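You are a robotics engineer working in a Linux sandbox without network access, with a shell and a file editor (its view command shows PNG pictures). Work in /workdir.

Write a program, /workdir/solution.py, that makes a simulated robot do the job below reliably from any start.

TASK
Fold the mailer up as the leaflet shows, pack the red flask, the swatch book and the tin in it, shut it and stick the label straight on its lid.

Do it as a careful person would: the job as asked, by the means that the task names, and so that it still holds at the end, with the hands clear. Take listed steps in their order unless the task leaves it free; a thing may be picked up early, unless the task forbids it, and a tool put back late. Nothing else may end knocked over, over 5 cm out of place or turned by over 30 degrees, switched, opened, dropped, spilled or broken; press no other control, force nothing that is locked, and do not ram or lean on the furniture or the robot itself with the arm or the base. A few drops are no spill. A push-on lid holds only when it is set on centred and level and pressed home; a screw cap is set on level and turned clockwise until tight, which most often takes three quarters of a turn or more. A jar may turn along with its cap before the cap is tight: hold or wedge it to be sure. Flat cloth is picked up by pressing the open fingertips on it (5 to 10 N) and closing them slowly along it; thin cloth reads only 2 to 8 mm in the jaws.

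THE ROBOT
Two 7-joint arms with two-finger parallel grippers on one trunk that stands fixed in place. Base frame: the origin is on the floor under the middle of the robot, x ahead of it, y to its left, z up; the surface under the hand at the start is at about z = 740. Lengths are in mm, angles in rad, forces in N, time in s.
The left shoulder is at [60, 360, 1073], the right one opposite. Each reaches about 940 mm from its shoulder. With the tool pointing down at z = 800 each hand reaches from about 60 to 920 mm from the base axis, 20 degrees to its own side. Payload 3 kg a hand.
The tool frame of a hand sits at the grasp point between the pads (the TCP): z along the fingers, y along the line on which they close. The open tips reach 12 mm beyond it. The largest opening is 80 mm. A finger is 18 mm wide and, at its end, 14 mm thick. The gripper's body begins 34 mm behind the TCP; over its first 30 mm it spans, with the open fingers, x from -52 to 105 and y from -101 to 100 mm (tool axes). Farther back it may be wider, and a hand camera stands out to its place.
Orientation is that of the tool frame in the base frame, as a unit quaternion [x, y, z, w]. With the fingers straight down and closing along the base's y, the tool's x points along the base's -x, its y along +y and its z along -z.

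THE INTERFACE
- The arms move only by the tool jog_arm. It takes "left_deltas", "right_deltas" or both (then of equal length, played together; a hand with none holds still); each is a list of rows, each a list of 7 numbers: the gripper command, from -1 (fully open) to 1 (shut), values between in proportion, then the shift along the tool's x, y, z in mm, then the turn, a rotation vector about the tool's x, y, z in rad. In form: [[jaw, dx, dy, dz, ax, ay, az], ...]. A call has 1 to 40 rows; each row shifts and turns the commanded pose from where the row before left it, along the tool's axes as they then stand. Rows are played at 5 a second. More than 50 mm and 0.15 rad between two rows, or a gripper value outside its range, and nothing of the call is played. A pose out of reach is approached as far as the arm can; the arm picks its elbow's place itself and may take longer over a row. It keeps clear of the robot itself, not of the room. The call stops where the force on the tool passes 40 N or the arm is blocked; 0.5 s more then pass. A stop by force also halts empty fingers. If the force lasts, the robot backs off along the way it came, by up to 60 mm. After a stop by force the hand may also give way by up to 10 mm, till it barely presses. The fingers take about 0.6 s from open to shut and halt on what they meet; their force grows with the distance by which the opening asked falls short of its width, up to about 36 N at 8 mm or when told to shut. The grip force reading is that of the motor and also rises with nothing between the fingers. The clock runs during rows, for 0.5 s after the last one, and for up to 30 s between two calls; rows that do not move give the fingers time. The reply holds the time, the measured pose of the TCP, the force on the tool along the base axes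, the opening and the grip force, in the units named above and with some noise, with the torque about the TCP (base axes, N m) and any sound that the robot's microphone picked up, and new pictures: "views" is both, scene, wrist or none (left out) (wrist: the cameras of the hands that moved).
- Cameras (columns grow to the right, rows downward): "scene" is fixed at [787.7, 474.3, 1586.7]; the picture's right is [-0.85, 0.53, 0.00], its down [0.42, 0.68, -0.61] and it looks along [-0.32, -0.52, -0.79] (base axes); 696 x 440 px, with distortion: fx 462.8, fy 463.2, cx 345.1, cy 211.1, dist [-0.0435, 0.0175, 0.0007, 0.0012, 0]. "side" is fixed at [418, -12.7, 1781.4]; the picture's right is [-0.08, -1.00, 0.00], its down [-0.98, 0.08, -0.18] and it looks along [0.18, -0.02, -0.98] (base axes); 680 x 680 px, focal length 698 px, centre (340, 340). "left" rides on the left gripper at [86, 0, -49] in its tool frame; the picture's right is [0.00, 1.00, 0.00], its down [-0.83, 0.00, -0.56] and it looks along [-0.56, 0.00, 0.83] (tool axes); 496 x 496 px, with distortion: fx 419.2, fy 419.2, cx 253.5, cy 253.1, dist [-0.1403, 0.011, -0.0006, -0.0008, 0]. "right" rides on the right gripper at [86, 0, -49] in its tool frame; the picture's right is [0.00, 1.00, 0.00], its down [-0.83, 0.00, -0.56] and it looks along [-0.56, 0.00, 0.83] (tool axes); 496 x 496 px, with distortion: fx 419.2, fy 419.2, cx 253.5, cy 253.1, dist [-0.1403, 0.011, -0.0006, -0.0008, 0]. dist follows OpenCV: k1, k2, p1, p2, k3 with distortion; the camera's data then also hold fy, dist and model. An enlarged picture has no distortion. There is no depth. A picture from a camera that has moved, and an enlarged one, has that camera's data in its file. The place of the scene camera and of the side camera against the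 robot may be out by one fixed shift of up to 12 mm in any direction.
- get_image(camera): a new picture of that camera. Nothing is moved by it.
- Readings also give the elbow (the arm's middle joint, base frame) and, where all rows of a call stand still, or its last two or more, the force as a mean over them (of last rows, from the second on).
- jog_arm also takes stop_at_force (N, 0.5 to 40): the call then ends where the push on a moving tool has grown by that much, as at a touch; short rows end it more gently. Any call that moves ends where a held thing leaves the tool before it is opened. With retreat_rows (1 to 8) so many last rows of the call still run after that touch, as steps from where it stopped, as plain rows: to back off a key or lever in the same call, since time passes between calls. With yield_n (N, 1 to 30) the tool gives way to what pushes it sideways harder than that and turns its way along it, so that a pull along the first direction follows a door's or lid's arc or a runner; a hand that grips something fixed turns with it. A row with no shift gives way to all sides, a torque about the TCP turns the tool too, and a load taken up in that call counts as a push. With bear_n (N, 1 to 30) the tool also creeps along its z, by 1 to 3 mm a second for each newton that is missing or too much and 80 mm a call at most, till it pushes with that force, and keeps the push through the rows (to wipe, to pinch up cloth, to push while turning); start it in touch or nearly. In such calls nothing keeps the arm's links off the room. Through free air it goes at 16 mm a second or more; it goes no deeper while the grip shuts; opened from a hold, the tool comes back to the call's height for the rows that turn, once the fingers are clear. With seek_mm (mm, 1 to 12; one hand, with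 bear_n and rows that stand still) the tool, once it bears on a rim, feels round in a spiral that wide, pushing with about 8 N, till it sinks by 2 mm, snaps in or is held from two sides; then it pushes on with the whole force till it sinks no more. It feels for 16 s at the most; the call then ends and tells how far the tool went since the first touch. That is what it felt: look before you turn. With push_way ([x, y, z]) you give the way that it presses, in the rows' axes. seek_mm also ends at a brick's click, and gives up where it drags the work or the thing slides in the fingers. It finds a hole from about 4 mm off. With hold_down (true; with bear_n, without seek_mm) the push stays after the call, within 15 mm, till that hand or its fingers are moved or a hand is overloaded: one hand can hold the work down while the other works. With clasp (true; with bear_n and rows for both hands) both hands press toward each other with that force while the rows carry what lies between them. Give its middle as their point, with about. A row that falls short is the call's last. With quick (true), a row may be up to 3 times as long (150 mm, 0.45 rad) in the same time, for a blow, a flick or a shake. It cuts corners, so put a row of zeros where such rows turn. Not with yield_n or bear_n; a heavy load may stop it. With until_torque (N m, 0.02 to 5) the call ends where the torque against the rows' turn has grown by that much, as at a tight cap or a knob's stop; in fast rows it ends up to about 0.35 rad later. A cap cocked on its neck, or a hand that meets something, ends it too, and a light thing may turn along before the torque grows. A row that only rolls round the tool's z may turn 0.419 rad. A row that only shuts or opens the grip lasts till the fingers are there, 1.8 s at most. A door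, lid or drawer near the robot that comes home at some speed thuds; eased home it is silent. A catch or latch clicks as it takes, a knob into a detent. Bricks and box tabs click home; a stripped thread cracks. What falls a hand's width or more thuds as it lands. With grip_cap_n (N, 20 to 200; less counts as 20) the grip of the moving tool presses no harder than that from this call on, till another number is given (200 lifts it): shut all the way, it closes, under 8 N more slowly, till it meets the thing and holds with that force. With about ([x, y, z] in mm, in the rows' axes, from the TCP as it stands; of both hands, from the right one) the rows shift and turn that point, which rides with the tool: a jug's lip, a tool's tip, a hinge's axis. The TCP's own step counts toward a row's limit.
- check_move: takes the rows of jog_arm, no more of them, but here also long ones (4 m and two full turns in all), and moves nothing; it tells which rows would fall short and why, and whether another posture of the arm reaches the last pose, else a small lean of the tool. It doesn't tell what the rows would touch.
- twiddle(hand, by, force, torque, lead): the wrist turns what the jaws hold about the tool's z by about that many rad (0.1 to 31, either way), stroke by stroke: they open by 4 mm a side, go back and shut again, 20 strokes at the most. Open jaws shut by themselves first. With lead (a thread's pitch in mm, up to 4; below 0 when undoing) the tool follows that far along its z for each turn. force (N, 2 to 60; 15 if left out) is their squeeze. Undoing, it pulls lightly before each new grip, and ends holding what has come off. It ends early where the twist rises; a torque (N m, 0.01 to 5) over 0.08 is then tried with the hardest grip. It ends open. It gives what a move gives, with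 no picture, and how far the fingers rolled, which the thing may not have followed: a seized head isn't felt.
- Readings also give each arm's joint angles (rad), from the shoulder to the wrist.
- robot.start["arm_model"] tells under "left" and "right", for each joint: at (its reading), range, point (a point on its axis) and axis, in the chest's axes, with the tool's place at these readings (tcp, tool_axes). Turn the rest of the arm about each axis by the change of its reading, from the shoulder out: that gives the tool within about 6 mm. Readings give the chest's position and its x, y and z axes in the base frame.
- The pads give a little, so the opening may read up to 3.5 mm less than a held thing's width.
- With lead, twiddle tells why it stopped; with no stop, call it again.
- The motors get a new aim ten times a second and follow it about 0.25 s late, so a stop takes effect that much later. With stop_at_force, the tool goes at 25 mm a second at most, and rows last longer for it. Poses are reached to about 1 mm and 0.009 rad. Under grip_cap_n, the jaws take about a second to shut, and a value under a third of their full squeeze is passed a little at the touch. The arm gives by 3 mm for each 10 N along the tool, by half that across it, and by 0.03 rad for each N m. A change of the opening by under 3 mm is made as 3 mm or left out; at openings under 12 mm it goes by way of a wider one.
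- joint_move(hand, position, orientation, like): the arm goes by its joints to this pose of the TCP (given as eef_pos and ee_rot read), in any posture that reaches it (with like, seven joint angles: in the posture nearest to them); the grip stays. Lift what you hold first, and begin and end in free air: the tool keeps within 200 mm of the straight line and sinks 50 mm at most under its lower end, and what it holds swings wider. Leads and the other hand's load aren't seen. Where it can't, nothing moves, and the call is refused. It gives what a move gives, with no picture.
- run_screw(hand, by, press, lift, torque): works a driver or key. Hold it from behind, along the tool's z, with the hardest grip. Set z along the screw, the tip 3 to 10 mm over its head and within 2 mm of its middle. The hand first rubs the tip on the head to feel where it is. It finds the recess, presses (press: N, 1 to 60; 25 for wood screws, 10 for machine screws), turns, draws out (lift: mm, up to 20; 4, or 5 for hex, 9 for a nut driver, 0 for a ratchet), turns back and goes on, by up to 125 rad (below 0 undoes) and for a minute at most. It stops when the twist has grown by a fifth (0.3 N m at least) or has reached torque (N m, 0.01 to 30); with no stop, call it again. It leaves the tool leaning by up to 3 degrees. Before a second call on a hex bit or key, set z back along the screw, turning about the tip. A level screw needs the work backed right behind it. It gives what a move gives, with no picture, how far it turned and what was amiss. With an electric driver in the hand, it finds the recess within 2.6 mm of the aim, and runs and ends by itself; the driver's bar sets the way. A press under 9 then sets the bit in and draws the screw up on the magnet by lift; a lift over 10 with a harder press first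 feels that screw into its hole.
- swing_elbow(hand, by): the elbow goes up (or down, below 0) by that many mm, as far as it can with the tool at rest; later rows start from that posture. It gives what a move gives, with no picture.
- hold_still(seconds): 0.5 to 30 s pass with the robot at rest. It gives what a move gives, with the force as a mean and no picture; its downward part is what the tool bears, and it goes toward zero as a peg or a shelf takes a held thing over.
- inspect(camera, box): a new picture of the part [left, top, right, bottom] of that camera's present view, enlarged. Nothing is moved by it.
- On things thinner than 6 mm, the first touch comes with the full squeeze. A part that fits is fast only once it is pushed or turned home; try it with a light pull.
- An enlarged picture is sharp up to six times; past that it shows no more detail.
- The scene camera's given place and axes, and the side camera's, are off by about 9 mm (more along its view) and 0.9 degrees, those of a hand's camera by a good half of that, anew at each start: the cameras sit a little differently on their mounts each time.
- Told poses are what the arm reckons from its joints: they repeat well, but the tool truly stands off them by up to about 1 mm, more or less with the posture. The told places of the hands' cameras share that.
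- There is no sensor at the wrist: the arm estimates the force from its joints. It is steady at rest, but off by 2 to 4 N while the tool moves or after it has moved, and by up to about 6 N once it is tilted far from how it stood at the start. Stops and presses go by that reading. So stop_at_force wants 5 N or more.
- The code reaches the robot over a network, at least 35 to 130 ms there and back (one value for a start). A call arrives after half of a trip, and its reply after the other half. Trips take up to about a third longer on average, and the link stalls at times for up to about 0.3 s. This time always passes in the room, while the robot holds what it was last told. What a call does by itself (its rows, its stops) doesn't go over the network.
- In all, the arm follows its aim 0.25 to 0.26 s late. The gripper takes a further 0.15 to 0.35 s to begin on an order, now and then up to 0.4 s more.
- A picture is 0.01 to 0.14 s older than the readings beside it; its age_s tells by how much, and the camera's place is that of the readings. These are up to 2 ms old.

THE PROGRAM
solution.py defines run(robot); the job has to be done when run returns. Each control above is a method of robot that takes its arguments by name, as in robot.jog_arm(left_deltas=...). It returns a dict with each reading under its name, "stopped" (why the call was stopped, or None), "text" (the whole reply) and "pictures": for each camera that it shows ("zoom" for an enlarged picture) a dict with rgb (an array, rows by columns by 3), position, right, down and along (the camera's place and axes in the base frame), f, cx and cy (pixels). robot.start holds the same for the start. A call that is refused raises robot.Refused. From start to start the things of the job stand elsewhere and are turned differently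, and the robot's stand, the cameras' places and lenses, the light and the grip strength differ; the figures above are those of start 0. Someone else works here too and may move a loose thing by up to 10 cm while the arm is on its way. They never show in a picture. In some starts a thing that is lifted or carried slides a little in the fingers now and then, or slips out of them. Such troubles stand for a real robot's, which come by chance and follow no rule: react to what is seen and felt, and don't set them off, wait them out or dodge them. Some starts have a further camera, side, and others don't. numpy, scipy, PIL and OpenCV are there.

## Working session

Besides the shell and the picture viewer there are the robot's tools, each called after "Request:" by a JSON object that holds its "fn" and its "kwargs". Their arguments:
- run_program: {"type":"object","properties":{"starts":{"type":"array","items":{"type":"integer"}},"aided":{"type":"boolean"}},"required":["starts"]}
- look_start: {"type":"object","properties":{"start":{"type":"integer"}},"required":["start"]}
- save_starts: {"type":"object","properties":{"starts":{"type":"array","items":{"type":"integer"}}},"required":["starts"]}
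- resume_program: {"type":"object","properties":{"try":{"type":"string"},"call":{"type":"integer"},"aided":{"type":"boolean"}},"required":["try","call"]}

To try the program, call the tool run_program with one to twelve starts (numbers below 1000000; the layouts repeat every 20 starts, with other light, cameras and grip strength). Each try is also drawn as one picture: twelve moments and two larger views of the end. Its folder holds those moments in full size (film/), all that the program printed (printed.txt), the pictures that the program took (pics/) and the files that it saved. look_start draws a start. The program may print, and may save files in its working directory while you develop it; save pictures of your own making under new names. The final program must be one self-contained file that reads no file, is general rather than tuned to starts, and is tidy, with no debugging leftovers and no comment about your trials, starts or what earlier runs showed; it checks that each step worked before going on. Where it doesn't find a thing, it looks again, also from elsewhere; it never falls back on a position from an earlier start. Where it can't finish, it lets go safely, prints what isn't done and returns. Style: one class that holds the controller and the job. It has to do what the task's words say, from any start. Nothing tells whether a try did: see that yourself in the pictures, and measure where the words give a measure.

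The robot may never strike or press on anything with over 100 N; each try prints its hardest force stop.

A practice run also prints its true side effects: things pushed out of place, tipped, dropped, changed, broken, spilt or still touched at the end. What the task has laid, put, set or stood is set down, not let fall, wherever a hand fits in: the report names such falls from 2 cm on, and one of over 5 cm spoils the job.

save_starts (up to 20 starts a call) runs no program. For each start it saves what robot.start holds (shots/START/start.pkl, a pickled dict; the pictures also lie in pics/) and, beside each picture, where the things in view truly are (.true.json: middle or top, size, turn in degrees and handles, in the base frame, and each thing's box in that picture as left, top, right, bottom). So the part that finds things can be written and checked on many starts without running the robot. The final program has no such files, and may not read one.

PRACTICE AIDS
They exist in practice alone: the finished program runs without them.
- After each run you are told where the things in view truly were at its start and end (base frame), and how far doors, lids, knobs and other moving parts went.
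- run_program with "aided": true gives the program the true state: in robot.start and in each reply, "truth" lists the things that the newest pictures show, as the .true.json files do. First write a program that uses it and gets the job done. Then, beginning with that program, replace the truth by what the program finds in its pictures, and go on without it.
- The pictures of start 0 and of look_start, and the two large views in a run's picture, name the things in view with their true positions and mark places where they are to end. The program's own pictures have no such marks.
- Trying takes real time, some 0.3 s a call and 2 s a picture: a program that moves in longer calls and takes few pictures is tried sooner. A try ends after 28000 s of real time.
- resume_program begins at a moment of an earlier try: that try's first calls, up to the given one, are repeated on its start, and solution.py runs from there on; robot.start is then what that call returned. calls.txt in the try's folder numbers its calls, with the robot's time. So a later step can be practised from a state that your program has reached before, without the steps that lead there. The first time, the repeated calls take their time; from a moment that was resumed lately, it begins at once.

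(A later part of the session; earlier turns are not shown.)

```bash
cd /workdir; cat src/65_things.py src/70_plan.py src/75_items.py
```

```text
    # ------------------------------------------------------------------ seeing the other things

    def spot(self, name, view, around, half, lift=0):
        """Looks for a thing within half of a point; returns its likeness and its x, y and yaw."""
        colour, height, _ = LOOKS[name]
        image = colour(view["rgb"])
        plain = float(np.median(image))
        image[view["hidden"] > 0] = plain
        place, yaws = vec(*around[:2], 0), np.arange(0, 180 if name == "swatch book" else 360, 8)
        for reach, step in ((half, 3), ((5, 5), 0.5)):
            patch = seen_from_above(cv2.GaussianBlur(image, (0, 0), step / 3), self.camera(view),
                                    raised(on_table(*place[:2], 0), height + lift),
                                    *(np.add(reach, 68) // step * step), step, plain)
            likeness, offset, yaw = best_match(name, patch, [0] if name == "tin" else yaws, step)
            place, yaws = vec(*(place[:2] + offset), yaw), yaw + np.arange(-5, 5.1, 0.5)
        return likeness, place

    def find_things(self, views, names):
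        """Searches the whole table for these things; returns the names of those it didn't find."""
        missed = []
        for name in names:
            likeness, place = max((self.spot(name, v, (520, -200 * SIDE[v["hand"]]), (360, 450)) for v in views),
                                  key=lambda match: match[0])
            if likeness > LIKE:
                self.things[name] = place
            else:
                missed.append(name)
        return missed

    def map_table(self, views):
        """Finds the table's front edge, and the room around all that is neither table nor of the job."""
        free = self.cells(self.place, BLANK, 14)
        for view in views:
            red, green, blue = cv2.split(cv2.GaussianBlur(view["rgb"], (0, 0), 1.5))
            slope = np.hypot(*np.gradient(np.log(green + 0.1)))
            plain = (slope < 0.016) & (np.abs(red - blue) < 0.15 * green) & (green > 0.4) & (view["hidden"] == 0)
            labels, _ = ndimage.label(ndimage.binary_opening(plain, iterations=2))
            sizes = np.bincount(labels.ravel()) * (np.arange(labels.max() + 1) > 0)
            table = ndimage.binary_dilation((sizes > 0.2 * sizes.max())[labels], iterations=3)
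            free |= seen_from_above(table.astype(np.uint8), self.camera(view), MAP_FRAME, *MAP_HALF, CELL) > 0
        self.edge = MAP[np.argmax(free.mean(axis=1) > 0.45), 0, 0]
        for name, place in self.things.items():
            free |= self.cells(place, [footprint(name)], 50 if name == "label" else 25)
        free |= (MAP[..., 0] < self.edge + 15)
        labels, _ = ndimage.label(~free)
        free |= (np.bincount(labels.ravel()) < 40)[labels]
        self.room = ndimage.distance_transform_edt(free) * CELL

    @staticmethod
    def cells(place, zone, margin):
        """The cells of the map that lie in a zone of rectangles, or within margin of it."""
        x, y, _ = np.moveaxis(apply(np.linalg.inv(on_table(*place)), MAP), 2, 0)
        return np.any([(x > x0 - margin) & (x < x1 + margin) & (y > y0 - margin) & (y < y1 + margin)
                       for x0, x1, y0, y1, _ in zone], axis=0)

    def overview(self, shift=0):
        """A picture from each hand, from high over its half of the table."""
        for hand in (self.last_hand, OTHER[self.last_hand]):
            self.travel(hand, viewpoint((490 + shift, -260 * SIDE[hand], TABLE), 180, 15, 620))
        return [self.snap(hand) for hand in HANDS]

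    def locate(self, names, views=None):
        """Finds these things on the table, from elsewhere too where it has to."""
        for shift in (0, 150, 70):
            names = self.find_things(views or self.overview(shift), names)
            views = None
            if not names:
                return
        raise RuntimeError("not found: " + ", ".join(names))

    def survey(self):
        """Finds the blank, uses it to calibrate the hands' cameras, and maps the table."""
        views = self.overview()
        if self.find_blank(views) < 0.6 and self.find_blank(views := self.overview(120)) < 0.6:
            raise RuntimeError("the mailer isn't found")
        middle, close = apply(on_table(*self.place), (0, 70, 0)), []
        self.park("right")
        for hand in HANDS:
            close += itertools.islice(self.outlooks(hand, middle, 15, 440, (100, -35, 60, 0)), 2)
            self.park(hand)
        self.mount = {hand: np.zeros(6) for hand in HANDS}
        self.fit(views + close, {}, (16, 12, 8, 5, 3, 3), calibrate=True)
        if min(self.fit([view], {}, (3,)) for view in close) < 0.5 or self.fit(close, {}, (3, 3)) < 0.65:
            raise RuntimeError("the pictures of the mailer don't agree")
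        self.locate(LOOKS, views)
        self.map_table(views + close)

    # ------------------------------------------------------------------ planning

    def card_discs(self, every=5):
        """Discs along the edges of the mailer as it is folded now, in its own frame."""
        points = placed(EDGES[EDGES[:, 3] == 0][::every], (0, 0, 0), self.angles) - (0, 0, TABLE)
        return np.column_stack([points, np.full(len(points), 4)])

    def overlaps(self, spots):
        """For each set of discs: how deep they reach into each thing and into all that is fixed."""
        x, y, height, radius = np.moveaxis(spots, -1, 0)
        rows, columns = (np.clip(np.rint((v - MAP[0, 0, k]) / CELL), 0, MAP.shape[k] - 1).astype(int)
                         for k, v in enumerate((x, y)))
        depths = {"fixed": np.where(height < 280, radius - self.room[rows, columns], -99).max(axis=-1)}
        for name, (px, py, yaw) in self.things.items():
            x0, x1, y0, y1, top = footprint(name)
            u, v = cos(yaw) * (x - px) + sin(yaw) * (y - py), cos(yaw) * (y - py) - sin(yaw) * (x - px)
            apart = np.hypot(u - u.clip(x0, x1), v - v.clip(y0, y1))
            apart = np.hypot(u, v) - x1 if name == "tin" else apart
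            depths[name] = np.where(height < top, radius - apart, -99).max(axis=-1)
        return depths

    def crowding(self, spots, item_cost=120):
        """What it costs to take up each set of discs: little for items, which can be put aside."""
        return sum(item_cost * (depth > -4) if name in ITEMS else 3 * (depth + 12).clip(0) ** 2
                   for name, depth in self.overlaps(spots).items())

    def overhang(self, places, points, margin):
        """What it costs that these points of the mailer come near the table's front edge."""
        x = shifted(np.array([(*point, 0, 0) for point in points]), places)[..., 0].min(axis=1)
        return 3 * (self.edge + margin - x).clip(0) ** 2

    def rate_places(self, zone, yaws, ideal):
        """Places on the table, and what each costs for work in a zone."""
        places = np.vstack([grid(np.arange(380, 641, 12), np.arange(-160, 261, 12), yaws), self.place])
        places[-1, 2] = np.clip(ideal[2] + wrap(self.place[2] - ideal[2]), min(yaws), max(yaws))
        way = np.linalg.norm((places - self.place)[:, :2], axis=1) + 2 * np.abs(wrap(places[:, 2] - self.place[2]))
        costs = (self.crowding(shifted(np.vstack([zone, self.card_discs(8)]), places))
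                 + self.overhang(places, grid((-93, 93), (-57, 57)), 25)
                 + 0.005 * (((places - ideal) * (1, 0.7, 4)) ** 2).sum(axis=1) + 0.3 * way + 20 * (way > 4))
        return places, costs

    def places_for_back(self):
        """Costs, hands and places of the mailer for raising the back wall, the best first."""
        options = []
        for hand in HANDS:
            ideal = vec(470, -50 * SIDE[hand], -90 - 42 * SIDE[hand])
            places, costs = self.rate_places(discs(BACK_ZONE), ideal[2] + np.arange(-32, 33, 8), ideal)
            options += zip(costs, itertools.repeat(hand), places)
        return sorted(options, key=lambda option: option[0])

    def plan_back(self):
        """The best of those in which both arms reach and keep clear of each other."""
        options, tried = [], np.full((1, 3), np.inf)
        for cost, hand, place in self.places_for_back()[:3000]:
            if np.abs((place - tried) * (1, 1, 4)).max(axis=1).min() > 28:
                options.append((cost, self.on_mailer(back_legs(hand), place), (hand, place)))
                tried = np.vstack([tried, place])
        return self.choose(options[:60], "there is no place for raising the back wall")

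    def place_for(self, zone, legs=()):
        """Where the mailer has to lie, with its lid away from the robot, for work in a zone."""
        places, costs = self.rate_places(zone, [-90], (520, 30, -90))
        return places[costs.argmin()]

    def way_to(self, goal):
        """Places along which the mailer gets to the goal, by way of one bend at the most."""
        goal = np.r_[goal[:2], self.place[2] + wrap(goal[2] - self.place[2])]
        spots = np.vstack([self.card_discs(8), discs(CARRY_ZONE)[::2]])
        bends = np.array([self.place + part * (goal - self.place) for part in (0.5, 0.15, 0.85)])
        bends = (bends[:, None] + grid((0, -60, 60), (0, -60, 60, 120), (0, -30, 30))).reshape(-1, 3)
        ways = np.array([ramp([self.place, bend, goal], (10, 10)) for bend in bends])
        costs = self.crowding(shifted(spots, ways), 0) + self.overhang(ways, [(0, 0)], 50)
        lengths = np.linalg.norm(np.diff(ways, axis=1) * (1, 1, 3), axis=2).sum(axis=1)
        swept = self.crowding(shifted(spots, ways).reshape(len(ways), -1, 4))
        return ways[(costs.reshape(len(ways), -1).mean(axis=1) + swept + 0.3 * lengths).argmin()]

    def make_room(self, spots):
        """Puts aside the items that lie under these discs."""
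        spots = spots.reshape(-1, 4)
        for _ in range(5):
            blocking = [name for name, depth in self.overlaps(spots).items() if name in ITEMS and depth > -3]
            if not blocking:
                return
            self.attempt(self.put_aside, max(blocking, key=lambda name: self.things[name][1]), spots)
        raise RuntimeError("there is no room on the table")

    # ------------------------------------------------------------------ handling the items

    def grasps(self, name, place):
        """Costs and poses of the ways for the left hand to take an item that lies at a place."""
        options = []
        for angle in range(0, 360, 30 if name == "tin" else 180):
            ahead = 0 if name == "tin" else 12
            tool = (on_table(*place[:2], place[2] + 90 + angle)
                    @ pose((ahead, 0, GRASP_HEIGHT[name]), upright(0)))
            spots = hand_discs(tool, 2 * ITEMS[name][0] + 14)
            depths = self.overlaps(spots)
            cost = sum((0.5 if other in ITEMS else 3) * max(depth + 6, 0) ** 2
                       for other, depth in depths.items() if other != name)
            dead = heading(tool[:3, 3] - self.arms["left"]["points"][0]) + 45 * SIDE["left"]
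            cost += 20 * max(0, 30 - abs(wrap(heading(tool[:3, 0]) - dead))) + 3 * self.card_clash(spots) ** 2
            options.append((cost + 15 * (name == "red flask" and angle > 0)
                            + 0.05 * abs(wrap(heading(tool[:3, 0]) - 160)), tool))
        return sorted(options, key=lambda option: option[0])

    def card_clash(self, spots):
        """How deep these discs reach into the panels of the mailer that stand up."""
        card = shifted(self.card_discs(1), self.place)[0]
        apart = np.linalg.norm(spots[:, None, :2] - card[:, :2], axis=2) - spots[:, 3:] - 4
        return max(0, -np.where(card[:, 2] > spots[:, 2:3].clip(6), apart, 0).min())

    def pick_up(self, name):
        """Takes an item just off the table; returns where it lies in the tool's frame."""
        width = 2 * ITEMS[name][0]
        self.park("right")
        for _ in range(4):
            tool = self.grasps(name, self.things[name])[0][1]
            if self.distance("left", raised(tool, 85)) > 3:
                self.travel("left", raised(tool, 85), width + 14)
            likeness, place = self.spot(name, self.snap("left"), self.things[name], (30, 30))
            if likeness < LIKE:
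                self.locate([name])
                self.park("right")
                continue
            moved, self.things[name] = np.linalg.norm((place - self.things[name])[:2]), place
            if moved < 8:
                break
        else:
            raise RuntimeError(f"the {name} isn't seen well")
        tool = min((t for _, t in self.grasps(name, place)), key=lambda t: -t[:3, 0] @ tool[:3, 0])
        self.move("left", raised(tool, 28), width + 14, mm=20)
        self.move("left", tool, mm=8, wait=1)
        if abs(self.grip("left", 0) - width) > 5:
            raise RuntimeError(f"the {name} isn't in the fingers")
        self.carry(name, [raised(tool, 26)], 8)
        return np.linalg.inv(tool) @ on_table(*place)

    def carry(self, name, path, mm):
        """Moves an item along a path and checks that it is still held."""
        self.move("left", path, mm=mm, wait=1, loaded=True)
        if abs(self.state["left_opening"] - 2 * ITEMS[name][0]) > 5:
            raise RuntimeError(f"the {name} slipped")

    def low_route(self, goal):
        """A level way for the left hand from where it is to above or below a pose."""
        height = self.aim["left"][2, 3]
        return [raised(p, height - p[2, 3]) for p in self.route("left", self.aim["left"], goal)]

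    def put_aside(self, name, spots):
        """Moves an item to a free place, away from these discs and from where the mailer will be."""
        others = {other: place for other, place in self.things.items() if other != name}
        tool = self.grasps(name, self.things[name])[0][1]
        held = np.linalg.inv(tool) @ on_table(*self.things[name])
        places = grid(np.arange(self.edge + 45, 800, 15), np.arange(60, 560, 15), (180, 150, 120, 90))
        own = np.vstack([hand_discs(pose((0, 0, TABLE + 19), upright(0)), 70),
                         discs([(-58, 34, -26, 26, 0)])])
        self.things, kept = others, self.things
        costs = self.crowding(shifted(own, places), 3000)
        self.things = kept
        for zone, weight in ((spots, 3), (self.future_discs(), 0.15)):
            tree = cKDTree(zone[zone[:, 2] < 20, :2])
            apart = tree.query(shifted(own[own[:, 2] < 20], places)[..., :2])[0].min(axis=1)
            costs += weight * (42 - apart).clip(0) ** 2
        costs += 0.3 * np.linalg.norm(places[:, :2] - tool[:2, 3], axis=1) + 0.2 * (180 - places[:, 2])
        costs += 5 * (np.linalg.norm(places[:, :2] - (60, 360), axis=1) - 700).clip(0)
        costs += 5 * (330 - places[:, 0]).clip(0)
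        x, y, yaw = places[costs.argmin()]
        held = self.pick_up(name)
        goal = pose((x, y, TABLE + GRASP_HEIGHT[name]), upright(yaw))
        self.carry(name, self.low_route(goal), 25)
        self.carry(name, [raised(goal, 6)], 8)
        self.move("left", goal, mm=2, wait=1)
        self.grip("left", 2 * ITEMS[name][0] + 14)
        self.move("left", raised(goal, 85), mm=20)
        lies = goal @ held
        self.things[name] = vec(*lies[:2, 3], heading(lies[:3, 0]))

    def future_discs(self):
        """Where the mailer and the hands are likely to need the table later on."""
        flaps = discs([(-211, 211, -62, 66, 0)])
        zones = [shifted(discs(BLANK), self.place)]
        if self.angles["back"] < 45:
            zones.append(shifted(discs(BLANK + BACK_ZONE), self.places_for_back()[0][2]))
        for side in (-1, 1):
            zone = discs(SIDE_ZONE, side)
            zones.append(shifted(np.vstack([zone, flaps]), self.place_for(zone)))
        return np.hstack(zones)[0]

    def lies_in_box(self, name):
        """Looks into the box; returns the item's X, Y and yaw there, or None."""
        frame = on_table(*self.place)
        self.travel("left", frame @ viewpoint((0, 0, 20), -90, 8, 330))
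        likeness, place = self.spot(name, self.snap("left"), self.place, (75, 75), CARD)
        inside = np.r_[apply(np.linalg.inv(frame), (*place[:2], 0))[:2], place[2] - self.place[2]]
        if likeness > LIKE - 0.1 and abs(inside[0]) < 72 and abs(inside[1]) < 35:
            return inside
        return None

    def pack(self, name):
        """Lays an item in its place in the box."""
        def over(x, z, y=-12):
            return frame @ pose((x, y, z), upright(-90))

        self.look(*HANDS)
        frame, (x, z), width = on_table(*self.place), PLACE_IN_BOX[name], 2 * ITEMS[name][0]
        self.pick_up(name)
        self.things.pop(name)
        try:
            start = np.linalg.inv(frame) @ self.aim["left"]
            beside = over(min(start[0, 3], -230), 45, start[1, 3])
            self.carry(name, self.low_route(beside) + self.low_route(over(-230, 45, -50))[-1:], 25)
            self.carry(name, [over(-200, 100, -50), over(x, 100, -50), over(x, 100), over(x, 82)], 25)
            self.carry(name, [over(x, z)], 6)
        except RuntimeError:
            self.withdraw()
            self.locate([name])
            raise
        self.grip("left", width + 6)
        if name == "swatch book":
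            self.move("left", [(over(x - (w - width - 6) / 2, z), w) for w in np.linspace(width + 6, 64, 8)], wait=3)
            self.move("left", over(x - 13, 50), mm=10)
            self.move("left", over(-1, 50, -8), 0, wait=3)
            self.move("left", over(-1, z, -8), mm=6)
            self.move("left", [(over(w / 8 - 1, z, -8), w) for w in np.linspace(0, 32, 8)], wait=3)
            x = 3
        self.move("left", [over(x, 50), over(x, 100), over(x, 110, -50)])
        if self.lies_in_box(name) is None:
            self.locate([name])
            raise RuntimeError(f"the {name} isn't in the box")
```

```bash
cd /workdir; cat src/80_fold.py src/85_close.py src/90_job.py
```

```text
    # ------------------------------------------------------------------ front and back wall

    def plan_front(self):
        """The lifting hand, the X where both hands work, and the lifter's rotation, for the front wall."""
        options = []
        for lean, tilt, lifter, x, side in itertools.product((0, 12, -12), (2, 7), HANDS, (28, -28), (1, -1)):
            rotation = turn("x", -tilt) @ upright(toward(side), lean)
            legs = (_, hold), (_, lift) = self.on_mailer([
                (OTHER[lifter], [floor_press(x, 46, z, 90, 30) for z in (70, 17)]),
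                (lifter, [front_finger(x, rotation, y, z)
                          for y, z in ((-140, 70), (-118, 0), (-89, 42), (-56, 41), (-26, 27))])])
            if tilt > 5 or apply(lift[1], grid((-9, 9), (-54, 54), (TIP,)))[:, 0].min() > ROBOT_FRONT:
                crowding = sum(self.crowding(hand_discs(tool, 80)) for tool in (hold[1], lift[1]))
                options.append((2 * abs(lean) + 6 * tilt + crowding / 5, legs, (lifter, x, rotation)))
        return self.choose(options, "the front wall is out of reach")

    def find_edge(self, hand, touch, way):
        """Feels for the table, and then for an edge of the card along Y in that way.

        touch is the pose that is expected to meet both; returns the shift that makes it do so.
        """
        outside = pose((0, -8 * way, 0)) @ touch
        self.work(hand, raised(outside, 8), mm=12)
        height = 5.1 - self.feel(hand, raised(outside, 4), (0, 0, -1))
        self.work(hand, raised(outside, height + 0.5), wait=1)
        along = self.feel(hand, pose((0, -4 * way, height)) @ touch, (0, way, 0)) - 4
        return pose((0, way * along, height))

    def fold_front(self):
        """One hand holds the floor down; the other lifts the front wall by its edge and overbends it."""
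        def at(y, z):
            return shift @ front_finger(x, rotation, y, z)

        def arc(angle, radius):
            return at(-56.5 - radius * cos(angle), radius * sin(angle))

        def hold(z):
            return floor_press(x, 46, z, 90, 30)

        scan = {"front": range(0, 100, 10)}
        self.look(*HANDS, scan=scan)
        self.make_room(shifted(discs(FRONT_ZONE), self.place))
        self.park(*HANDS)
        lifter, x, rotation = self.plan_front()
        holder, shift = OTHER[lifter], pose((0, 0, 0.5))
        self.approach(holder, hold(70), 80)
        self.approach(lifter, at(-140, 70), 80)
        self.work(holder, hold(23), mm=15)
        self.work(holder, hold(10.3), mm=2, wait=1)
        if self.angles["front"] < 12:
            shift = self.find_edge(lifter, front_finger(x, rotation, -111.5, 0), 1)
            self.work(lifter, [arc(a, 53.5 + a / 100) for a in np.arange(0, 53, 2.5)], wait=5)
            self.work(lifter, [arc(a, 54) for a in range(48, 24, -4)] + [arc(20, 57), arc(16, 62)], wait=1)
        self.work(lifter, [at(-117, 8), at(-108, 8)], mm=15)
        self.work(lifter, [arc(a, np.interp(a, (12, 45, 90), (51, 46, 41))) for a in range(15, 141, 5)], wait=2)
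        self.dwell(8)
        self.work(lifter, [arc(a, 41) for a in range(130, 79, -10)] + [at(-100, 42), at(-140, 70)])
        self.work(holder, hold(22), mm=3)
        self.work(holder, hold(70), mm=20)
        self.park(lifter)
        self.angles["front"] = 80
        self.look(holder, lifter, scan=scan)
        if self.angles["front"] < 60:
            raise RuntimeError("the front wall isn't up")

    def take_hold(self, hand, side):
        """Grips the front wall near its end on that side."""
        top = -56.5 - 28 * cos(self.angles["front"])
        self.approach(hand, wall_grip(side, top, 130, 88), 50)
        self.work(hand, wall_grip(side, top, 36), mm=15)
        self.work(hand, [(wall_grip(side, -57.7, 36), 20)], mm=3)
        if not 1.5 < self.grip(hand, 0) < 5:
            raise RuntimeError("the front wall isn't in the fingers")
        self.holder, self.angles["front"] = hand, 88

    def let_go(self, scan):
        """Lets go of the mailer and looks at it, where it was held or there was trouble."""
        if self.holder:
            self.grip(self.holder, 40)
            self.move(self.holder, raised(self.aim[self.holder], 50), mm=15)
        if self.holder or self.troubled:
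            self.holder = None
            self.look(self.last_hand, OTHER[self.last_hand], scan=scan)

    def is_at(self, place):
        return np.linalg.norm((place - self.place)[:2]) + 2 * abs(wrap(place[2] - self.place[2])) < 5

    def bring(self, goal, zone, holds, then=()):
        """Carries the mailer to a goal with room in a zone, and keeps hold of it for the legs that come then.

        holds lists the hands and the sides that may be gripped.
        """
        def carried(side, places):
            return [on_table(*place) @ wall_grip(side, -57.7, 39) for place in [self.place, *places]]

        way = self.way_to(goal)
        self.make_room(np.vstack([*shifted(self.card_discs(3), way), shifted(zone, goal)[0]]))
        self.park(*HANDS)
        hand, side = self.choose([(10 * rank, [(hand, carried(side, way[1::3])), *self.on_mailer(then, goal)], (hand, side))
                                  for rank, (hand, side) in enumerate(holds)], "the mailer can't be carried there", 1)
        self.take_hold(hand, side)
        if not self.is_at(goal):
            self.move(hand, carried(side, way), mm=15, rad=0.08, loaded=True)
            self.place = np.r_[goal[:2], wrap(goal[2])]
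            self.work(hand, wall_grip(side, -57.7, 36), mm=2, wait=1)

    def fold_back(self):
        """Lifts the lid by its edge, raises the back wall under it in two goes and overbends it."""
        scan = {"back": range(0, 100, 10), "lid": range(-20, 50, 10), "front": range(50, 100, 10)}
        self.let_go(scan)
        self.park(*HANDS)
        lifter, goal = self.plan_back()
        holder, side = OTHER[lifter], SIDE[lifter]
        if self.is_at(goal):
            self.make_room(shifted(discs(BACK_ZONE), goal))
        else:
            holds = sorted(itertools.product(HANDS, (-1, 1)),
                           key=lambda hold: hold[1] * SIDE[hold[0]] * sin(self.place[2] / 2 + goal[2] / 2))
            self.bring(goal, discs(BACK_ZONE), holds)
            self.let_go(scan)
        self.park(*HANDS)
        self.prepare(*back_legs(lifter))
        self.approach(lifter, raised(tuck_edge(side, 0, 0, 0, -12), 60), 0)
        self.approach(holder, back_hold(-25, 100), 80)
        self.work(holder, [back_hold(-15, 50), back_hold(-15, 30), back_hold(-36, 23)], mm=12)
        self.work(holder, back_hold(-36, 9.5), mm=2, wait=1)
        if self.angles["back"] + self.angles["lid"] < 10:
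            shift = self.find_edge(lifter, tuck_edge(side, 0, 0, 0, 0), -1)
            keys = ramp([(0, 0, 0, 1.3), (4, 4, 1.4, 1.3), (7, 8, 3, 1.8), (7, 38, 5, 1.3), (3, 16, 2, 1.3)], (6, 3, 8, 4))
            path = [shift @ tuck_edge(side, *key) for key in keys]
            self.work(lifter, path[:17], wait=2)
            self.work(lifter, path[17:] + [raised(tuck_edge(side, 0, 0, 0, -12), 43)])
        if self.angles["back"] < 25:
            self.work(lifter, [behind_lid(290, 36, 20), lid_swing(6, 222), lid_swing(6, 214),
                               *map(lid_swing, (8, 10, 13, 16, 20, 25, *range(30, 103, 6)))], wait=2)
            self.work(lifter, [lid_swing(a, 198) for a in range(96, 40, -8)] + [behind_lid(240, 110, 20)])
        self.work(lifter, behind_lid(240, 30))
        self.work(lifter, [behind_lid(y, z) for y, z in ((190, 12), (136, 10), (115, 27), (88, 41), (68, 46))], mm=15)
        self.work(lifter, [back_push(a) for a in np.linspace(85, 155, 18)], wait=2)
        self.dwell(12)
        self.work(lifter, [back_push(a) for a in range(140, 79, -10)] + [behind_lid(150, 46), behind_lid(220, 60)], wait=2)
        self.work(holder, back_hold(-36, 30), mm=4)
        self.work(holder, [back_hold(-15, 32), back_hold(-20, 70), back_hold(-60, 120)])
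        self.angles.update(back=84, lid=-12, front=70)
        self.park(holder)
        self.look(lifter, holder, scan=scan)
        if self.angles["back"] < 72:
            raise RuntimeError("the back wall isn't up")

    # ------------------------------------------------------------------ ears and sides

    def hold_for(self, hand, zone, legs):
        """Has the other hand hold the mailer where this one has room in a zone."""
        spots = discs(zone, SIDE[hand])
        self.bring(self.place_for(spots, legs), spots, [(OTHER[hand], -SIDE[hand])], legs)

    def fold_ear(self, hand, end):
        side, name = SIDE[hand], "back" if end > 0 else "front"
        radius = 66 if end > 0 else 42

        def push(angle, **options):
            return ear_push(side, end, self.angles[name], angle, **options)[0]

        start = push(0, gap=6, radius=radius)
        if self.aim[hand][2, 3] > TABLE + 120:
            self.travel(hand, on_table(*self.place) @ raised(start, 50), 80)
        self.work(hand, [raised(start, 50), start], mm=30)
        self.work(hand, [push(0, gap=6)] + [push(a) for a in np.linspace(0, 140, 21)], mm=10, wait=2)
        self.dwell(8)
        self.work(hand, [push(a) for a in np.linspace(140, 65, 7)] + [push(65, gap=12), raised(push(65, gap=12), 50)])
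        self.angles[f"{hand} {name} ear"] = 82

    def fold_ears(self, hand):
        """Folds in both ears on a hand's side of the mailer, which the other hand holds."""
        ears = {f"{hand} front ear": -1, f"{hand} back ear": 1}
        for _ in range(3):
            self.look(hand, scan={ear: range(0, 91, 15) for ear in ears})
            open_ears = [end for ear, end in ears.items() if self.angles[ear] < 55]
            if not open_ears:
                return
            self.prepare(ear_leg(hand))
            for end in open_ears:
                self.fold_ear(hand, end)
        raise RuntimeError(f"the {hand} ears aren't in")

    def fold_left_ears(self):
        self.let_go({"left front ear": range(0, 91, 15), "left back ear": range(0, 91, 15)})
        self.hold_for("left", EAR_ZONE, [ear_leg("left")])
        self.fold_ears("left")

    def roll_over(self, hand):
        """Tips the box onto the side flap of this hand, which breaks that flap's first crease."""
        holder, side = OTHER[hand], SIDE[hand]
        held = np.linalg.inv(on_table(*self.place)) @ self.aim[holder]
        self.park(hand)
        self.work(holder, [tipped(side, a) @ held for a in np.linspace(0, 62, 16)[1:]], wait=15, loaded=True)
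        self.angles[hand + " wall"] = 24
        self.work(holder, [tipped(side, a) @ held for a in (*np.linspace(62, 4, 15), 2, 1, 0)], wait=2, loaded=True)

    def raise_side(self, hand):
        """Raises the outer wall, and bends the lining over the ears."""
        side, wall = SIDE[hand], np.clip(self.angles[hand + " wall"], 18, 55)
        self.travel(hand, on_table(*self.place) @ inner_finger(side, (235, 0, 130), 0)[0], 0)
        self.work(hand, flap_edge(side, wall - 2, -14, 15), mm=25)
        keys = ramp([(wall - 2, -14, 15), (wall, 2, 18), (wall + 15, 3, 22), (70, 3, 22)], (4, 5, 7))
        self.work(hand, [flap_edge(side, *key) for key in keys], wait=1)
        keys = ramp([(70, 3, 3, 35, 0), (90, 8, 6, 35, 20), (90, 25, 8, 35, 56), (90, 58, 8, 38, 56)], (5, 6, 6))
        self.work(hand, [flap_face(side, *key) for key in keys[:11]], mm=8, wait=2)
        self.work(hand, [flap_face(side, *key) for key in keys[11:]], mm=8, wait=2)
        self.work(hand, flap_pinch(side, 102, 46, 56, 22), mm=3, rad=0.06, wait=1)

    def catch_side(self, hand):
        """Gathers a side that was rolled before and has sprung open."""
        side = SIDE[hand]
        x = 105 + 30 * cos(self.angles[hand + " wall"]) / sin(max(self.angles[hand + " wall"], 25))
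        self.travel(hand, on_table(*self.place) @ flap_pinch(side, x + 20, 120, 80, 22)[0], 80)
        self.work(hand, flap_pinch(side, x + 10, 34, 80, 22), mm=12)
        self.work(hand, flap_pinch(side, 98, 38, 80, 22), mm=4, wait=1)

    def latch(self, hand):
        """Rolls the lining down inside, squeezes the side and keeps the palm on it until its tabs click."""
        side = SIDE[hand]
        for key in ((98, 36, 48, 20), (96, 34, 42, 8), (96.5, 31, 34, -4), (97, 27, 28, -8),
                    (96.5, 24, 22, -5), (95.5, 22, 16, -1), (94.5, 21, 11, 3), (94, 21, 8, 4)):
            self.work(hand, flap_pinch(side, *key), mm=3, rad=0.06, wait=1)
        self.work(hand, astride(side, 30), 7.5, wait=4)
        for _ in range(14):
            if self.clicked:
                break
            self.work(hand, astride(side, self.measured(hand)[2, 3] - TABLE - 10), mm=1.6, wait=6)
        self.work(hand, astride(side, 30), mm=4)
        self.grip(hand, 34)

    def fold_side(self, hand):
        """Folds in the ears on a hand's side, and rolls the side over them."""
        wall, top, lining = (f"{hand} {part}" for part in ("wall", "top", "lining"))
        scan = {wall: range(0, 91, 10), top: range(0, 91, 15), lining: range(0, 121, 15)} if self.troubled else {}
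        self.let_go(scan)
        self.hold_for(hand, SIDE_ZONE + CLOSING_ZONE * (hand == "left"), [tipping_leg(hand), ear_leg(hand), side_leg(hand)])
        if self.angles[wall] < 15:
            self.fold_ears(hand)
            self.roll_over(hand)
        self.look(hand, scan=scan or {wall: range(10, 50, 10)})
        self.prepare(side_leg(hand))
        self.clicked = False
        if self.angles[top] + self.angles[lining] < 50:
            self.raise_side(hand)
        else:
            self.catch_side(hand)
        self.angles.update({wall: 50, top: 40, lining: 70})
        for _ in range(3):
            if not self.clicked:
                self.latch(hand)
        self.work(hand, astride(SIDE[hand], 110), mm=25)
        if not self.clicked:
            raise RuntimeError(f"the {hand} side didn't latch")
        self.angles.update({wall: 90, top: 82, lining: 97, "back": 88, hand + " front ear": 90, hand + " back ear": 90})

    # ------------------------------------------------------------------ wings, tuck and lid

    def hold_tuck(self, hand):
        self.approach(hand, tuck_grip(SIDE[hand], above=55), 70)
        self.work(hand, tuck_grip(SIDE[hand]), mm=20)
        if not 1.5 < self.grip(hand, 0) < 5:
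            raise RuntimeError("the tuck isn't in the fingers")

    def bend_wing(self, hand):
        """Sweeps a wing round and pinches it against the lid."""
        side = SIDE[hand]
        self.travel(hand, on_table(*self.place) @ wing_push(side, 0, gap=15, radius=110, tilt=45, height=110)[0], 40)
        self.work(hand, [wing_push(side, 0, gap=15, radius=70), wing_push(side, 0, gap=15)])
        self.work(hand, [wing_push(side, a) for a in np.linspace(0, 130, 21)], mm=10, wait=1)
        self.work(hand, [wing_push(side, *key) for key in np.linspace((130, 40), (161, 14.4), 8)], wait=3)
        self.dwell(8)

    def release_wing(self, hand):
        side = SIDE[hand]
        self.work(hand, [wing_push(side, 161, 28)] + [wing_push(side, a) for a in np.linspace(140, 80, 7)]
                  + [wing_push(side, 80, gap=50), wing_push(side, 0, gap=15, radius=140, tilt=45, height=150)])
        self.angles[hand + " wing"] = 92

    def fold_right_wing(self):
        scan = {"right wing": range(0, 121, 15)}
        self.look(*HANDS, scan=scan)
        if self.angles["right wing"] < 75:
            self.park("right")
            self.hold_tuck("left")
            self.bend_wing("right")
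            self.release_wing("right")
            self.grip("left", 50)
            self.work("left", tuck_grip(-1, above=55))
            self.look("left", "right", scan=scan)
        if self.angles["right wing"] < 75:
            raise RuntimeError("the right wing isn't folded")

    def fold_left_wing_and_tuck(self):
        """The left hand folds its wing and, pinching it, holds the lid for the right to fold the tuck."""
        scan = {"left wing": range(0, 121, 15), "tuck": range(0, 100, 10)}
        if self.troubled:
            self.look(*HANDS, scan=scan)
        self.park("left")
        self.hold_tuck("right")
        self.bend_wing("left")
        self.work("right", [tuck_grip(1, a) for a in np.linspace(0, 72, 16)], wait=10)
        self.work("right", [tuck_grip(1, a) for a in np.linspace(72, 34, 6)], wait=1)
        self.grip("right", 60)
        self.work("right", [tuck_grip(1, 34, 50), raised(tuck_push(34, 12)[0], 45), tuck_push(34, 12)])
        self.work("right", [tuck_push(a) for a in np.linspace(34, 122, 16)], mm=10, wait=2)
        self.dwell(8)
        self.work("right", [tuck_push(a) for a in np.linspace(122, 60, 7)] + [raised(tuck_push(60, 10)[0], 50)])
        self.angles["tuck"] = 70
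        self.release_wing("left")
        self.look("left", "right", scan=scan)
        if self.angles["left wing"] < 75 or self.angles["tuck"] < 55:
            raise RuntimeError("the left wing or the tuck isn't folded")

    def shut(self):
        """The left hand holds the box down; the right steers the tuck in and presses the lid home."""
        def rest(x, z):
            return level(-1, (-x, 0, z), 82)

        scan = {"lid": range(-20, 101, 10)}
        self.look(*HANDS, scan=scan)
        self.park("right")
        self.approach("left", rest(130, 90), 60)
        self.work("left", rest(91, 68))
        self.work("left", rest(91, 52), mm=1.5, wait=2)
        lid = self.angles["lid"]
        self.travel("right", on_table(*self.place) @ raised(lid_push(lid, 99, 80, 12)[0], 70), 80)
        self.work("right", lid_push(lid, 99, 80, 12))
        self.work("right", [lid_push(a, np.interp(a, (0, 48), (99, 95)), 80) for a in np.linspace(lid, 48, 16)]
                  + [lid_push(48, 95, 56)], mm=12, wait=3)
        keys = [(50, 66), (56, 88), (60, 104), (63, 108), (71, 105)]
        for pair, count in zip(zip(keys, keys[1:]), (5, 5, 3, 5)):
            self.work("right", [lid_straddle(*key, 56) for key in ramp(pair, [count])], mm=5, wait=1)
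        keys = ramp([(71, 52), (78, 62), (86, 62), (91.5, 62)], (5, 4, 5))
        self.work("right", [lid_push(*key, 56) for key in keys], mm=5, wait=2)
        self.dwell(5)
        self.move("right", raised(self.aim["right"], 60), mm=20)
        self.work("left", [rest(91, 70), rest(150, 100)], mm=15)
        self.angles.update(lid=90, tuck=90)
        self.look("left", "right", scan=scan)
        if self.angles["lid"] < 84:
            raise RuntimeError("the lid isn't shut")

    # ------------------------------------------------------------------ the label

    def label_frame(self):
        return on_table(*self.things["label"]) @ pose((0, -38, 75))

    def peel_label(self):
        """Takes the label by the end that overhangs the feeder; returns the side and slant of the grip."""
        self.park("left")
        for view in self.outlooks("right", (*self.things["label"][:2], TABLE + 75), 10, 280, (0, 50, -50)):
            likeness, place = self.spot("label", view, self.things["label"], (110, 110))
            if likeness > LIKE - 0.05:
                self.things["label"] = place
                break
        else:
            self.locate(["label"])
            raise RuntimeError("the label isn't where it was")
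        frame, options = self.label_frame(), []
        for side, slant in ((1, 50), (1, 35), (1, 65), (-1, 50), (-1, 65)):
            path = [frame @ label_grip(side, slant, y, z, 40, 30)[0] for y, z in ((-30, 90), (-25, -3), (4, 13))]
            fixed = self.overlaps(hand_discs(path[1], 30))["fixed"]
            if self.rehearse(("right", path)) > 20 and self.in_reach(("right", path)):
                options.append((max(fixed + 10, 0) + 0.1 * len(options), side, slant))
        if not options:
            raise RuntimeError("the label is out of reach")
        _, side, slant = min(options)

        def at(y, z, opening):
            return label_grip(side, slant, y, z, 40, opening)

        self.travel("right", frame @ at(-30, 90, 30)[0], 30)
        self.move("right", at(-25, -3, 30), frame=frame, mm=25)
        self.move("right", at(0, -3, 30), frame=frame, mm=8, wait=1)
        self.move("right", [at(0.5, 4, 30), at(2, 9, 30), at(4, 13, 30)], frame=frame, mm=2, wait=1)
        self.move("right", [at(4, 13, w) for w in np.linspace(30, 0, 11)], frame=frame, wait=5)
        self.move("right", [at(9, 28, 0), at(20, 45, 0), at(25, 90, 0)], frame=frame, mm=3, wait=1)
        return side, slant

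    def stick_label(self):
        """Lays the label on the lid, where the left hand holds it as the right lets go, and presses it."""
        def at(y, z, pitch, opening=0):
            tool, opening = label_grip(side, slant, y, z - 2, pitch, opening)
            return pose((22, -42, 58.3)) @ tool, opening

        def finger(x, y, z):
            return level(-1, (x, y, z), 60)

        side, slant = self.peel_label()
        self.travel("right", on_table(*self.place) @ at(21, 110, 40)[0])
        self.work("right", at(21, 62, 40), mm=20)
        keys = ((21, 52, 40), (16, 45, 42), (12, 38, 46), (10.5, 31, 52), (11, 25, 58), (12.5, 22, 60))
        self.work("right", [at(*key) for key in keys], mm=2, wait=3)
        self.travel("left", on_table(*self.place) @ finger(-80, 14, 130), 0)
        self.work("left", [finger(-10, 14, 75), finger(14, 14, 63)], mm=20)
        self.work("left", finger(14, 14, 55), mm=1.5, wait=3)
        self.work("right", [at(12.5, 22, 60, w) for w in np.linspace(0, 16, 5)], wait=3)
        self.work("right", [at(0, 20, 60, 16), at(-12, 20, 60, 16)], mm=2, wait=3)
        self.work("right", [at(-40, 40, 60, 16), at(-80, 120, 40, 16)], mm=12)
        self.park("right")
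        for y in (-22, 0, 24):
            self.move("left", raised(self.aim["left"], 14), mm=3)
            self.work("left", finger(22, y, 66), mm=8)
            self.work("left", finger(22, y, 55), mm=1.5, wait=3)
        self.move("left", raised(self.aim["left"], 25), mm=3)
        self.park("left")

    # ------------------------------------------------------------------ the job

    def attempt(self, step, *arguments):
        """Runs a step; where it goes wrong, clears the hands and has it start over from what it sees."""
        troubled, self.troubled = self.troubled, False
        for tries_left in reversed(range(self.tries)):
            try:
                step(*arguments)
                break
            except RuntimeError as trouble:
                self.report(trouble)
                self.withdraw()
                self.troubled = True
                if not tries_left:
                    raise
        self.troubled = troubled

    @staticmethod
    def report(trouble):
        print("Trouble:", trouble)

    def steps(self):
        return [("finding the things", self.survey), ("the front wall", self.fold_front),
                ("the back wall", self.fold_back), ("the left ears", self.fold_left_ears),
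                ("the right side", self.fold_side, "right"), ("the left side", self.fold_side, "left"),
                ("the right wing", self.fold_right_wing), ("the left wing and the tuck", self.fold_left_wing_and_tuck),
                *(("packing the " + name, self.pack, name) for name in ITEMS),
                ("shutting the lid", self.shut), ("the label", self.stick_label)]

    def run(self):
        steps = self.steps()
        for index, (_, *step) in enumerate(steps):
            try:
                self.attempt(*step)
            except (RuntimeError, self.robot.Refused):
                self.withdraw()
                print("Not done:", ", ".join(name for name, *_ in steps[index:]))
                return
        print("The mailer is folded, packed, shut and labelled.")


def run(robot):
    MailerJob(robot).run()
```

```bash
cd /workdir; cat dev/dbg.py; cat dev/mk; cat tmp/dry.py; cat tmp/c.py
```

```text
import sys,os,time,pickle,traceback; sys.path.insert(0,'/workdir/dev')
from core import *
np.set_printoptions(precision=1,suppress=True,linewidth=220)
LOG=open('log.txt','a')
def log(*a): print(*a,file=LOG,flush=True)
SHORT={'mailer front wall':'front','mailer back wall':'back','mailer lid':'lid','mailer tuck flap':'tuck'}
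for h in HANDS:
    for a,b in(('lid wing','wing'),('front ear','front ear'),('back ear','back ear'),('outer wall','wall'),('wall top','top'),('inner wall','lining')): SHORT[f'mailer {h} {a}']=f'{h} {b}'
ab=lambda n:''.join(w[:2] if w in('wing','wall') else w[0] for w in n.split()) if ' ' in n else n[:2]
class Dbg(MailerJob):
    n=0; checks=0; tries=2; verbose=False; first=0; last=99
    def __init__(s,robot):
        super().__init__(robot); s.truth=robot.start.get('truth',[]); s.known={t['name']:t for t in s.truth}; s.kept=[]; s.trace=open('trace.txt','a')
    def call(s,control,**k):
        r=super().call(control,**k); s.n+=1
        for l in r.get('text','').split('\n'):
            if any(w in l for w in('heard','out of reach')): log(f'  ~[{s.n}]',l[:220])
        if r.get('stopped'): log(f'  !![{s.n}]',r['stopped'][:200])
        if r.get('truth'): s.truth=r['truth']; s.known.update({t['name']:t for t in s.truth})
        f=[x for x in traceback.extract_stack() if x.filename.endswith('core.py') and x.name not in('call','move','move_both','work','grip','dwell','snap','travel','attempt','run')]
        J={h:s.posture(h) for h in HANDS}
        print(s.line(f'{f[-1].name}:{f[-1].lineno}' if f else '',HANDS),'gap',round(s.arm_gap(J)[0,0]),file=s.trace,flush=True)
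        with open('calls.pkl','ab') as o: pickle.dump(dict(n=s.n,control=control,args=k,fn=f[-1].name if f else '',joints={h:J[h][0] for h in J},tools={h:s.measured(h) for h in HANDS},place=s.place.copy(),angles=dict(s.angles),mount=s.mount,tint=s.tint,opening={h:s.state[h+'_opening'] for h in HANDS},true=s.true_angles(),known={n:t for n,t in s.known.items() if n in LOOKS or n=='mailer'},pictures=r.get('pictures')),o)
        return r
    def in_reach(s,*legs):
        s.checks+=1; r=super().in_reach(*legs)
        if not r: log('  not in reach',[(h,len(p)) for h,p in legs],traceback.extract_stack()[-2].name)
        return r
    def true_angles(s): return {SHORT[t['name']]:t['now'] for t in s.known.values() if t['name'] in SHORT and 'now' in t}
    def line(s,tag,hands):
        L=s.state; F=on_table(*s.place); m=s.known.get('mailer')
        e=np.r_[(vec(*m['centre'][:2])-s.place[:2])@F[:2,:2],wrap(m['yaw']-s.place[2])] if m else ''
        return ' '.join(map(str,(f"[{s.n}] t={L['t']:.0f} {tag}",*[f"{h[0]}:{(np.linalg.inv(F)@s.measured(h))[:3,3].round().astype(int)} F{(np.array(L[h+'_contact_force'])@F[:3,:3]).round().astype(int)} o{L[h+'_opening']:.0f}" for h in hands if s.measured(h)[2,3]<990],'|',' '.join(f'{ab(k)}={v:.0f}' for k,v in s.true_angles().items() if abs(v)>=2),'err',e)))
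    def rep(s,tag,hands=HANDS): log(s.line(tag,hands))
    def fit(s,views,slack,reaches=(12,8,5,3,3),calibrate=False):
        q=super().fit(views,slack,reaches,calibrate); s.q=q; s.views=views
        return q
    def save(s,name,views):
        ims=[]
        for v in views:
            im=np.clip(v['rgb']*170,0,255).astype('uint8'); im[v['hidden']>0]//=2
            for q,e in zip(*s.match_edges(v,s.camera(v),s.place,s.angles,3)[2:]): cv2.circle(im,tuple(q.round().astype(int).tolist()),1,(0,255,0) if abs(e)<1.5 else (255,0,0),-1)
            ims.append(im[::-1,::-1,::-1])
        cv2.imwrite(f'v{s.n:03d}_{name}.jpg',np.hstack(ims))
    def look(s,*hands,scan=None):
        s.q=-1
        try: super().look(*hands,scan=scan)
        finally:
            T=s.true_angles(); s.rep(f"look q={s.q:.2f} "+' '.join(f'{ab(k)}{s.angles[k]-v:+.0f}' for k,v in T.items() if abs(s.angles[k]-v)>=4),[]); s.save('look',s.views)
    def spot(s,name,view,around,half,lift=0):
        l,p=super().spot(name,view,around,half,lift); t=s.known.get(name)
        if half[0]<200 or l<.7 and (view['hand']=='right')==(name=='label'): log(f'  spot[{s.n}]',name,round(float(l),2),p,t and (p-vec(*t['centre'][:2],t['yaw']))[:2])
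        return l,p
    def report(s,trouble):
        s.rep('TROUBLE '+str(trouble)[:80])
        try: cv2.imwrite(f'v{s.n:03d}_trouble.jpg',s.call('get_image',camera='scene')['pictures']['scene']['rgb'][:,:,::-1])
        except Exception as e: log(e)
    def front_postures(s):
        r=super().front_postures(); log('  front',r[:3],r[3][:,0],r[3][:,2]); return r
    def bring(s,goal,zone,holds):
        log('  bring',s.place,'->',goal); h=super().bring(goal,zone,holds); s.rep('brought by '+h); return h
    def find_edge(s,*a):
        g=super().find_edge(*a); log('  edge',g[1:3,3]); return g
    def plan_back(s):
        t=time.time(); r=super().plan_back(); log('  back',r,round(time.time()-t)); return r
    def put_aside(s,name,spots):
        a=s.things[name]; super().put_aside(name,spots); log('  aside',name,a,s.things[name])
    def steps(s):
        def wrap_(i,n,f):
            def g():
                pickle.dump((s.n+s.checks,{k:getattr(s,k) for k in KEEP}),open(f'state{i}.pkl','wb')); log(f'== {i} {n} (call {s.n}+{s.checks}, t={s.state["t"]:.0f}, {time.strftime("%H:%M")})'); f()
            return g
        return [(n,wrap_(i,n,f)) for i,(n,f) in enumerate(super().steps())][s.first:s.last+1]
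KEEP=('mount','place','angles','tint','things','edge','room','jaws','last_hand')
def go(robot,first=0,last=99,state=None,cls=None):
    b=(cls or Dbg)(robot); b.first,b.last=first,last
    if state:
        b.n,d=pickle.load(open(state,'rb')); b.__dict__.update(d)
    try: b.run()
    except Exception: log(traceback.format_exc())
    b.rep('END'); log({n:(t['centre'],t['yaw'],t['tilt']) for n,t in b.known.items() if n in LOOKS})
#!/bin/bash
cat /workdir/src/*.py > /workdir/dev/core.py
import sys; sys.path.insert(0,'/workdir/dev')
from core import *
import pickle,time,traceback
np.set_printoptions(precision=0,suppress=True,linewidth=200)
class Dry(MailerJob):
    tries=1
    def __init__(s,st):
        class R:
            start=pickle.load(open(f'/workdir/shots/{st%20}/start.pkl','rb'))
            class Refused(Exception): pass
            def check_move(**k): return {'text':''}
        super().__init__(R); s.place,s.things,s.edge,s.room=pickle.load(open(f'/workdir/tmp/map{st}.pkl','rb'))
        s.cmd=dict(s.aim); s.gaps={}; s.t=0; s.width=0; s.pics=0; s.calls=0
    def where(s):
        f=[x for x in traceback.extract_stack() if x.filename.endswith('core.py') and x.name not in('call','move','move_both','work','grip','dwell','snap','travel','attempt','run','approach','carry')]
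        return f[-1].name if f[-1].name not in('park',) or len(f)<2 else f[-2].name+'.park'
    def call(s,c,**k):
        s.calls+=1
        if c=='hold_still': s.t+=k['seconds']
        if c!='jog_arm': return {'stopped':None,'text':''}
        w=s.where(); s.t+=.7
        for i in range(len(next(iter(k.values())))):
            s.t+=.2
            for h in HANDS:
                if h+'_deltas' in k:
                    r=k[h+'_deltas'][i]; assert np.linalg.norm(r[1:4])<=50 and np.linalg.norm(r[4:])<=.15
                    s.cmd[h]=s.cmd[h]@pose(r[1:4],spin(r[4:])); q=s.follow(h,[s.cmd[h]],s.joints(h))
                    if q is None: s.gaps[w+' REACH '+h]=-99
                    else: s.state[h+'_joint angles']=q
                    s.state[h+'_eef_pos']=s.cmd[h][:3,3]; s.state[h+'_ee_rot']=Rotation.from_matrix(s.cmd[h][:3,:3]).as_quat()
                    s.state[h+'_opening']=max(40-40*r[0],s.width if h=='left' and s.width else 3)
            s.gaps[w]=min(s.gaps.get(w,999),s.arm_gap({h:s.joints(h) for h in HANDS}))
        s.clicked=True
        return {'stopped':None,'text':''}
    def survey(s): s.park(*HANDS)
    def snap(s,h): s.pics+=1
    def feel(s,h,start,way): s.work(h,pose(4*vec(*way))@start); return 4
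    def look(s,*hands,scan=None):
        points = placed(CORNERS, s.place, s.angles)
        target = (points.min(axis=0) + points.max(axis=0)) / 2 * (1, 1, 0.7) + (0, 0, 0.3 * TABLE)
        src=itertools.cycle([s.outlooks(h, target, 30, 440, (65, 125, 95, 30)) for h in hands]); v=[]
        for _ in range(4*len(hands)):
            v+=itertools.islice(next(src),1)
            if len(v)>1: return
        s.gaps['NO LOOK '+str(hands)]=-99
    def approach(s,hand,goal,opening=None):
        goal, opening = goal if isinstance(goal, tuple) else (goal, opening)
        s.travel(hand,on_table(*s.place)@goal,opening); s.pics+=1
    def spot(s,name,*a): return (1,s.things[name]) if name in s.things else (1,s.place)
    def pick_up(s,n): s.width=2*ITEMS[n][0]; return super().pick_up(n)
    def put_aside(s,n,sp): super().put_aside(n,sp); s.width=0; s.o.append('aside '+n)
    def pack(s,n): super().pack(n); s.width=0
    def report(s,t): traceback.print_exc()
    def job(s,first=0,last=99):
        s.o=[]
        for i,(n,f) in list(enumerate(s.steps()))[first:last+1]:
            s.gaps={}; s.attempt(f); bad={k:round(v) for k,v in s.gaps.items() if v<30}
            s.o.append(f'{i}:{s.place}'*(i in(2,3,4,5))+(f' {i}{bad}' if bad else ''))
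        return ' '.join(x for x in s.o if x)
if __name__=='__main__':
    for st in map(int,sys.argv[1:]):
        t=time.time(); j=Dry(st); print(st,j.job(),'| T',round(j.t),'pics',j.pics,'calls',j.calls,'cpu',round(time.time()-t),flush=True)
import sys; sys.path.insert(0,'/workdir/dev')
from core import *
import pickle
np.set_printoptions(precision=2,suppress=True,linewidth=200)
def calls(run,st):
    o={}
    with open(f'/workdir/runs/{run}_start{st}/calls.pkl','rb') as f:
        while True:
            try: c=pickle.load(f); o[c['n']]=c
            except EOFError: return o
def job(st,cls=MailerJob):
    class R: start=pickle.load(open(f'/workdir/shots/{st%20}/start.pkl','rb'))
    return cls(R)
def pairs(j,J,F,lim=45):
    a,b=(j.balls(h,np.reshape(J[h],(1,7)))[0] for h in HANDS); r=j.arms['left']['radii']; L=j.arms['left']['links']
    D=np.linalg.norm(a[:,None]-b,axis=2)-r[:,None]-r
    o=[]
    for p in range(2,7):
        for q in range(2,7):
            d=D[np.ix_(L==p,L==q)]
            if d.min()<lim:
                i,k=np.unravel_index(d.argmin(),d.shape); o.append((round(d.min()),p,q,apply(np.linalg.inv(F),a[L==p][i]).round().astype(int).tolist(),apply(np.linalg.inv(F),b[L==q][k]).round().astype(int).tolist()))
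    return sorted(o)
```

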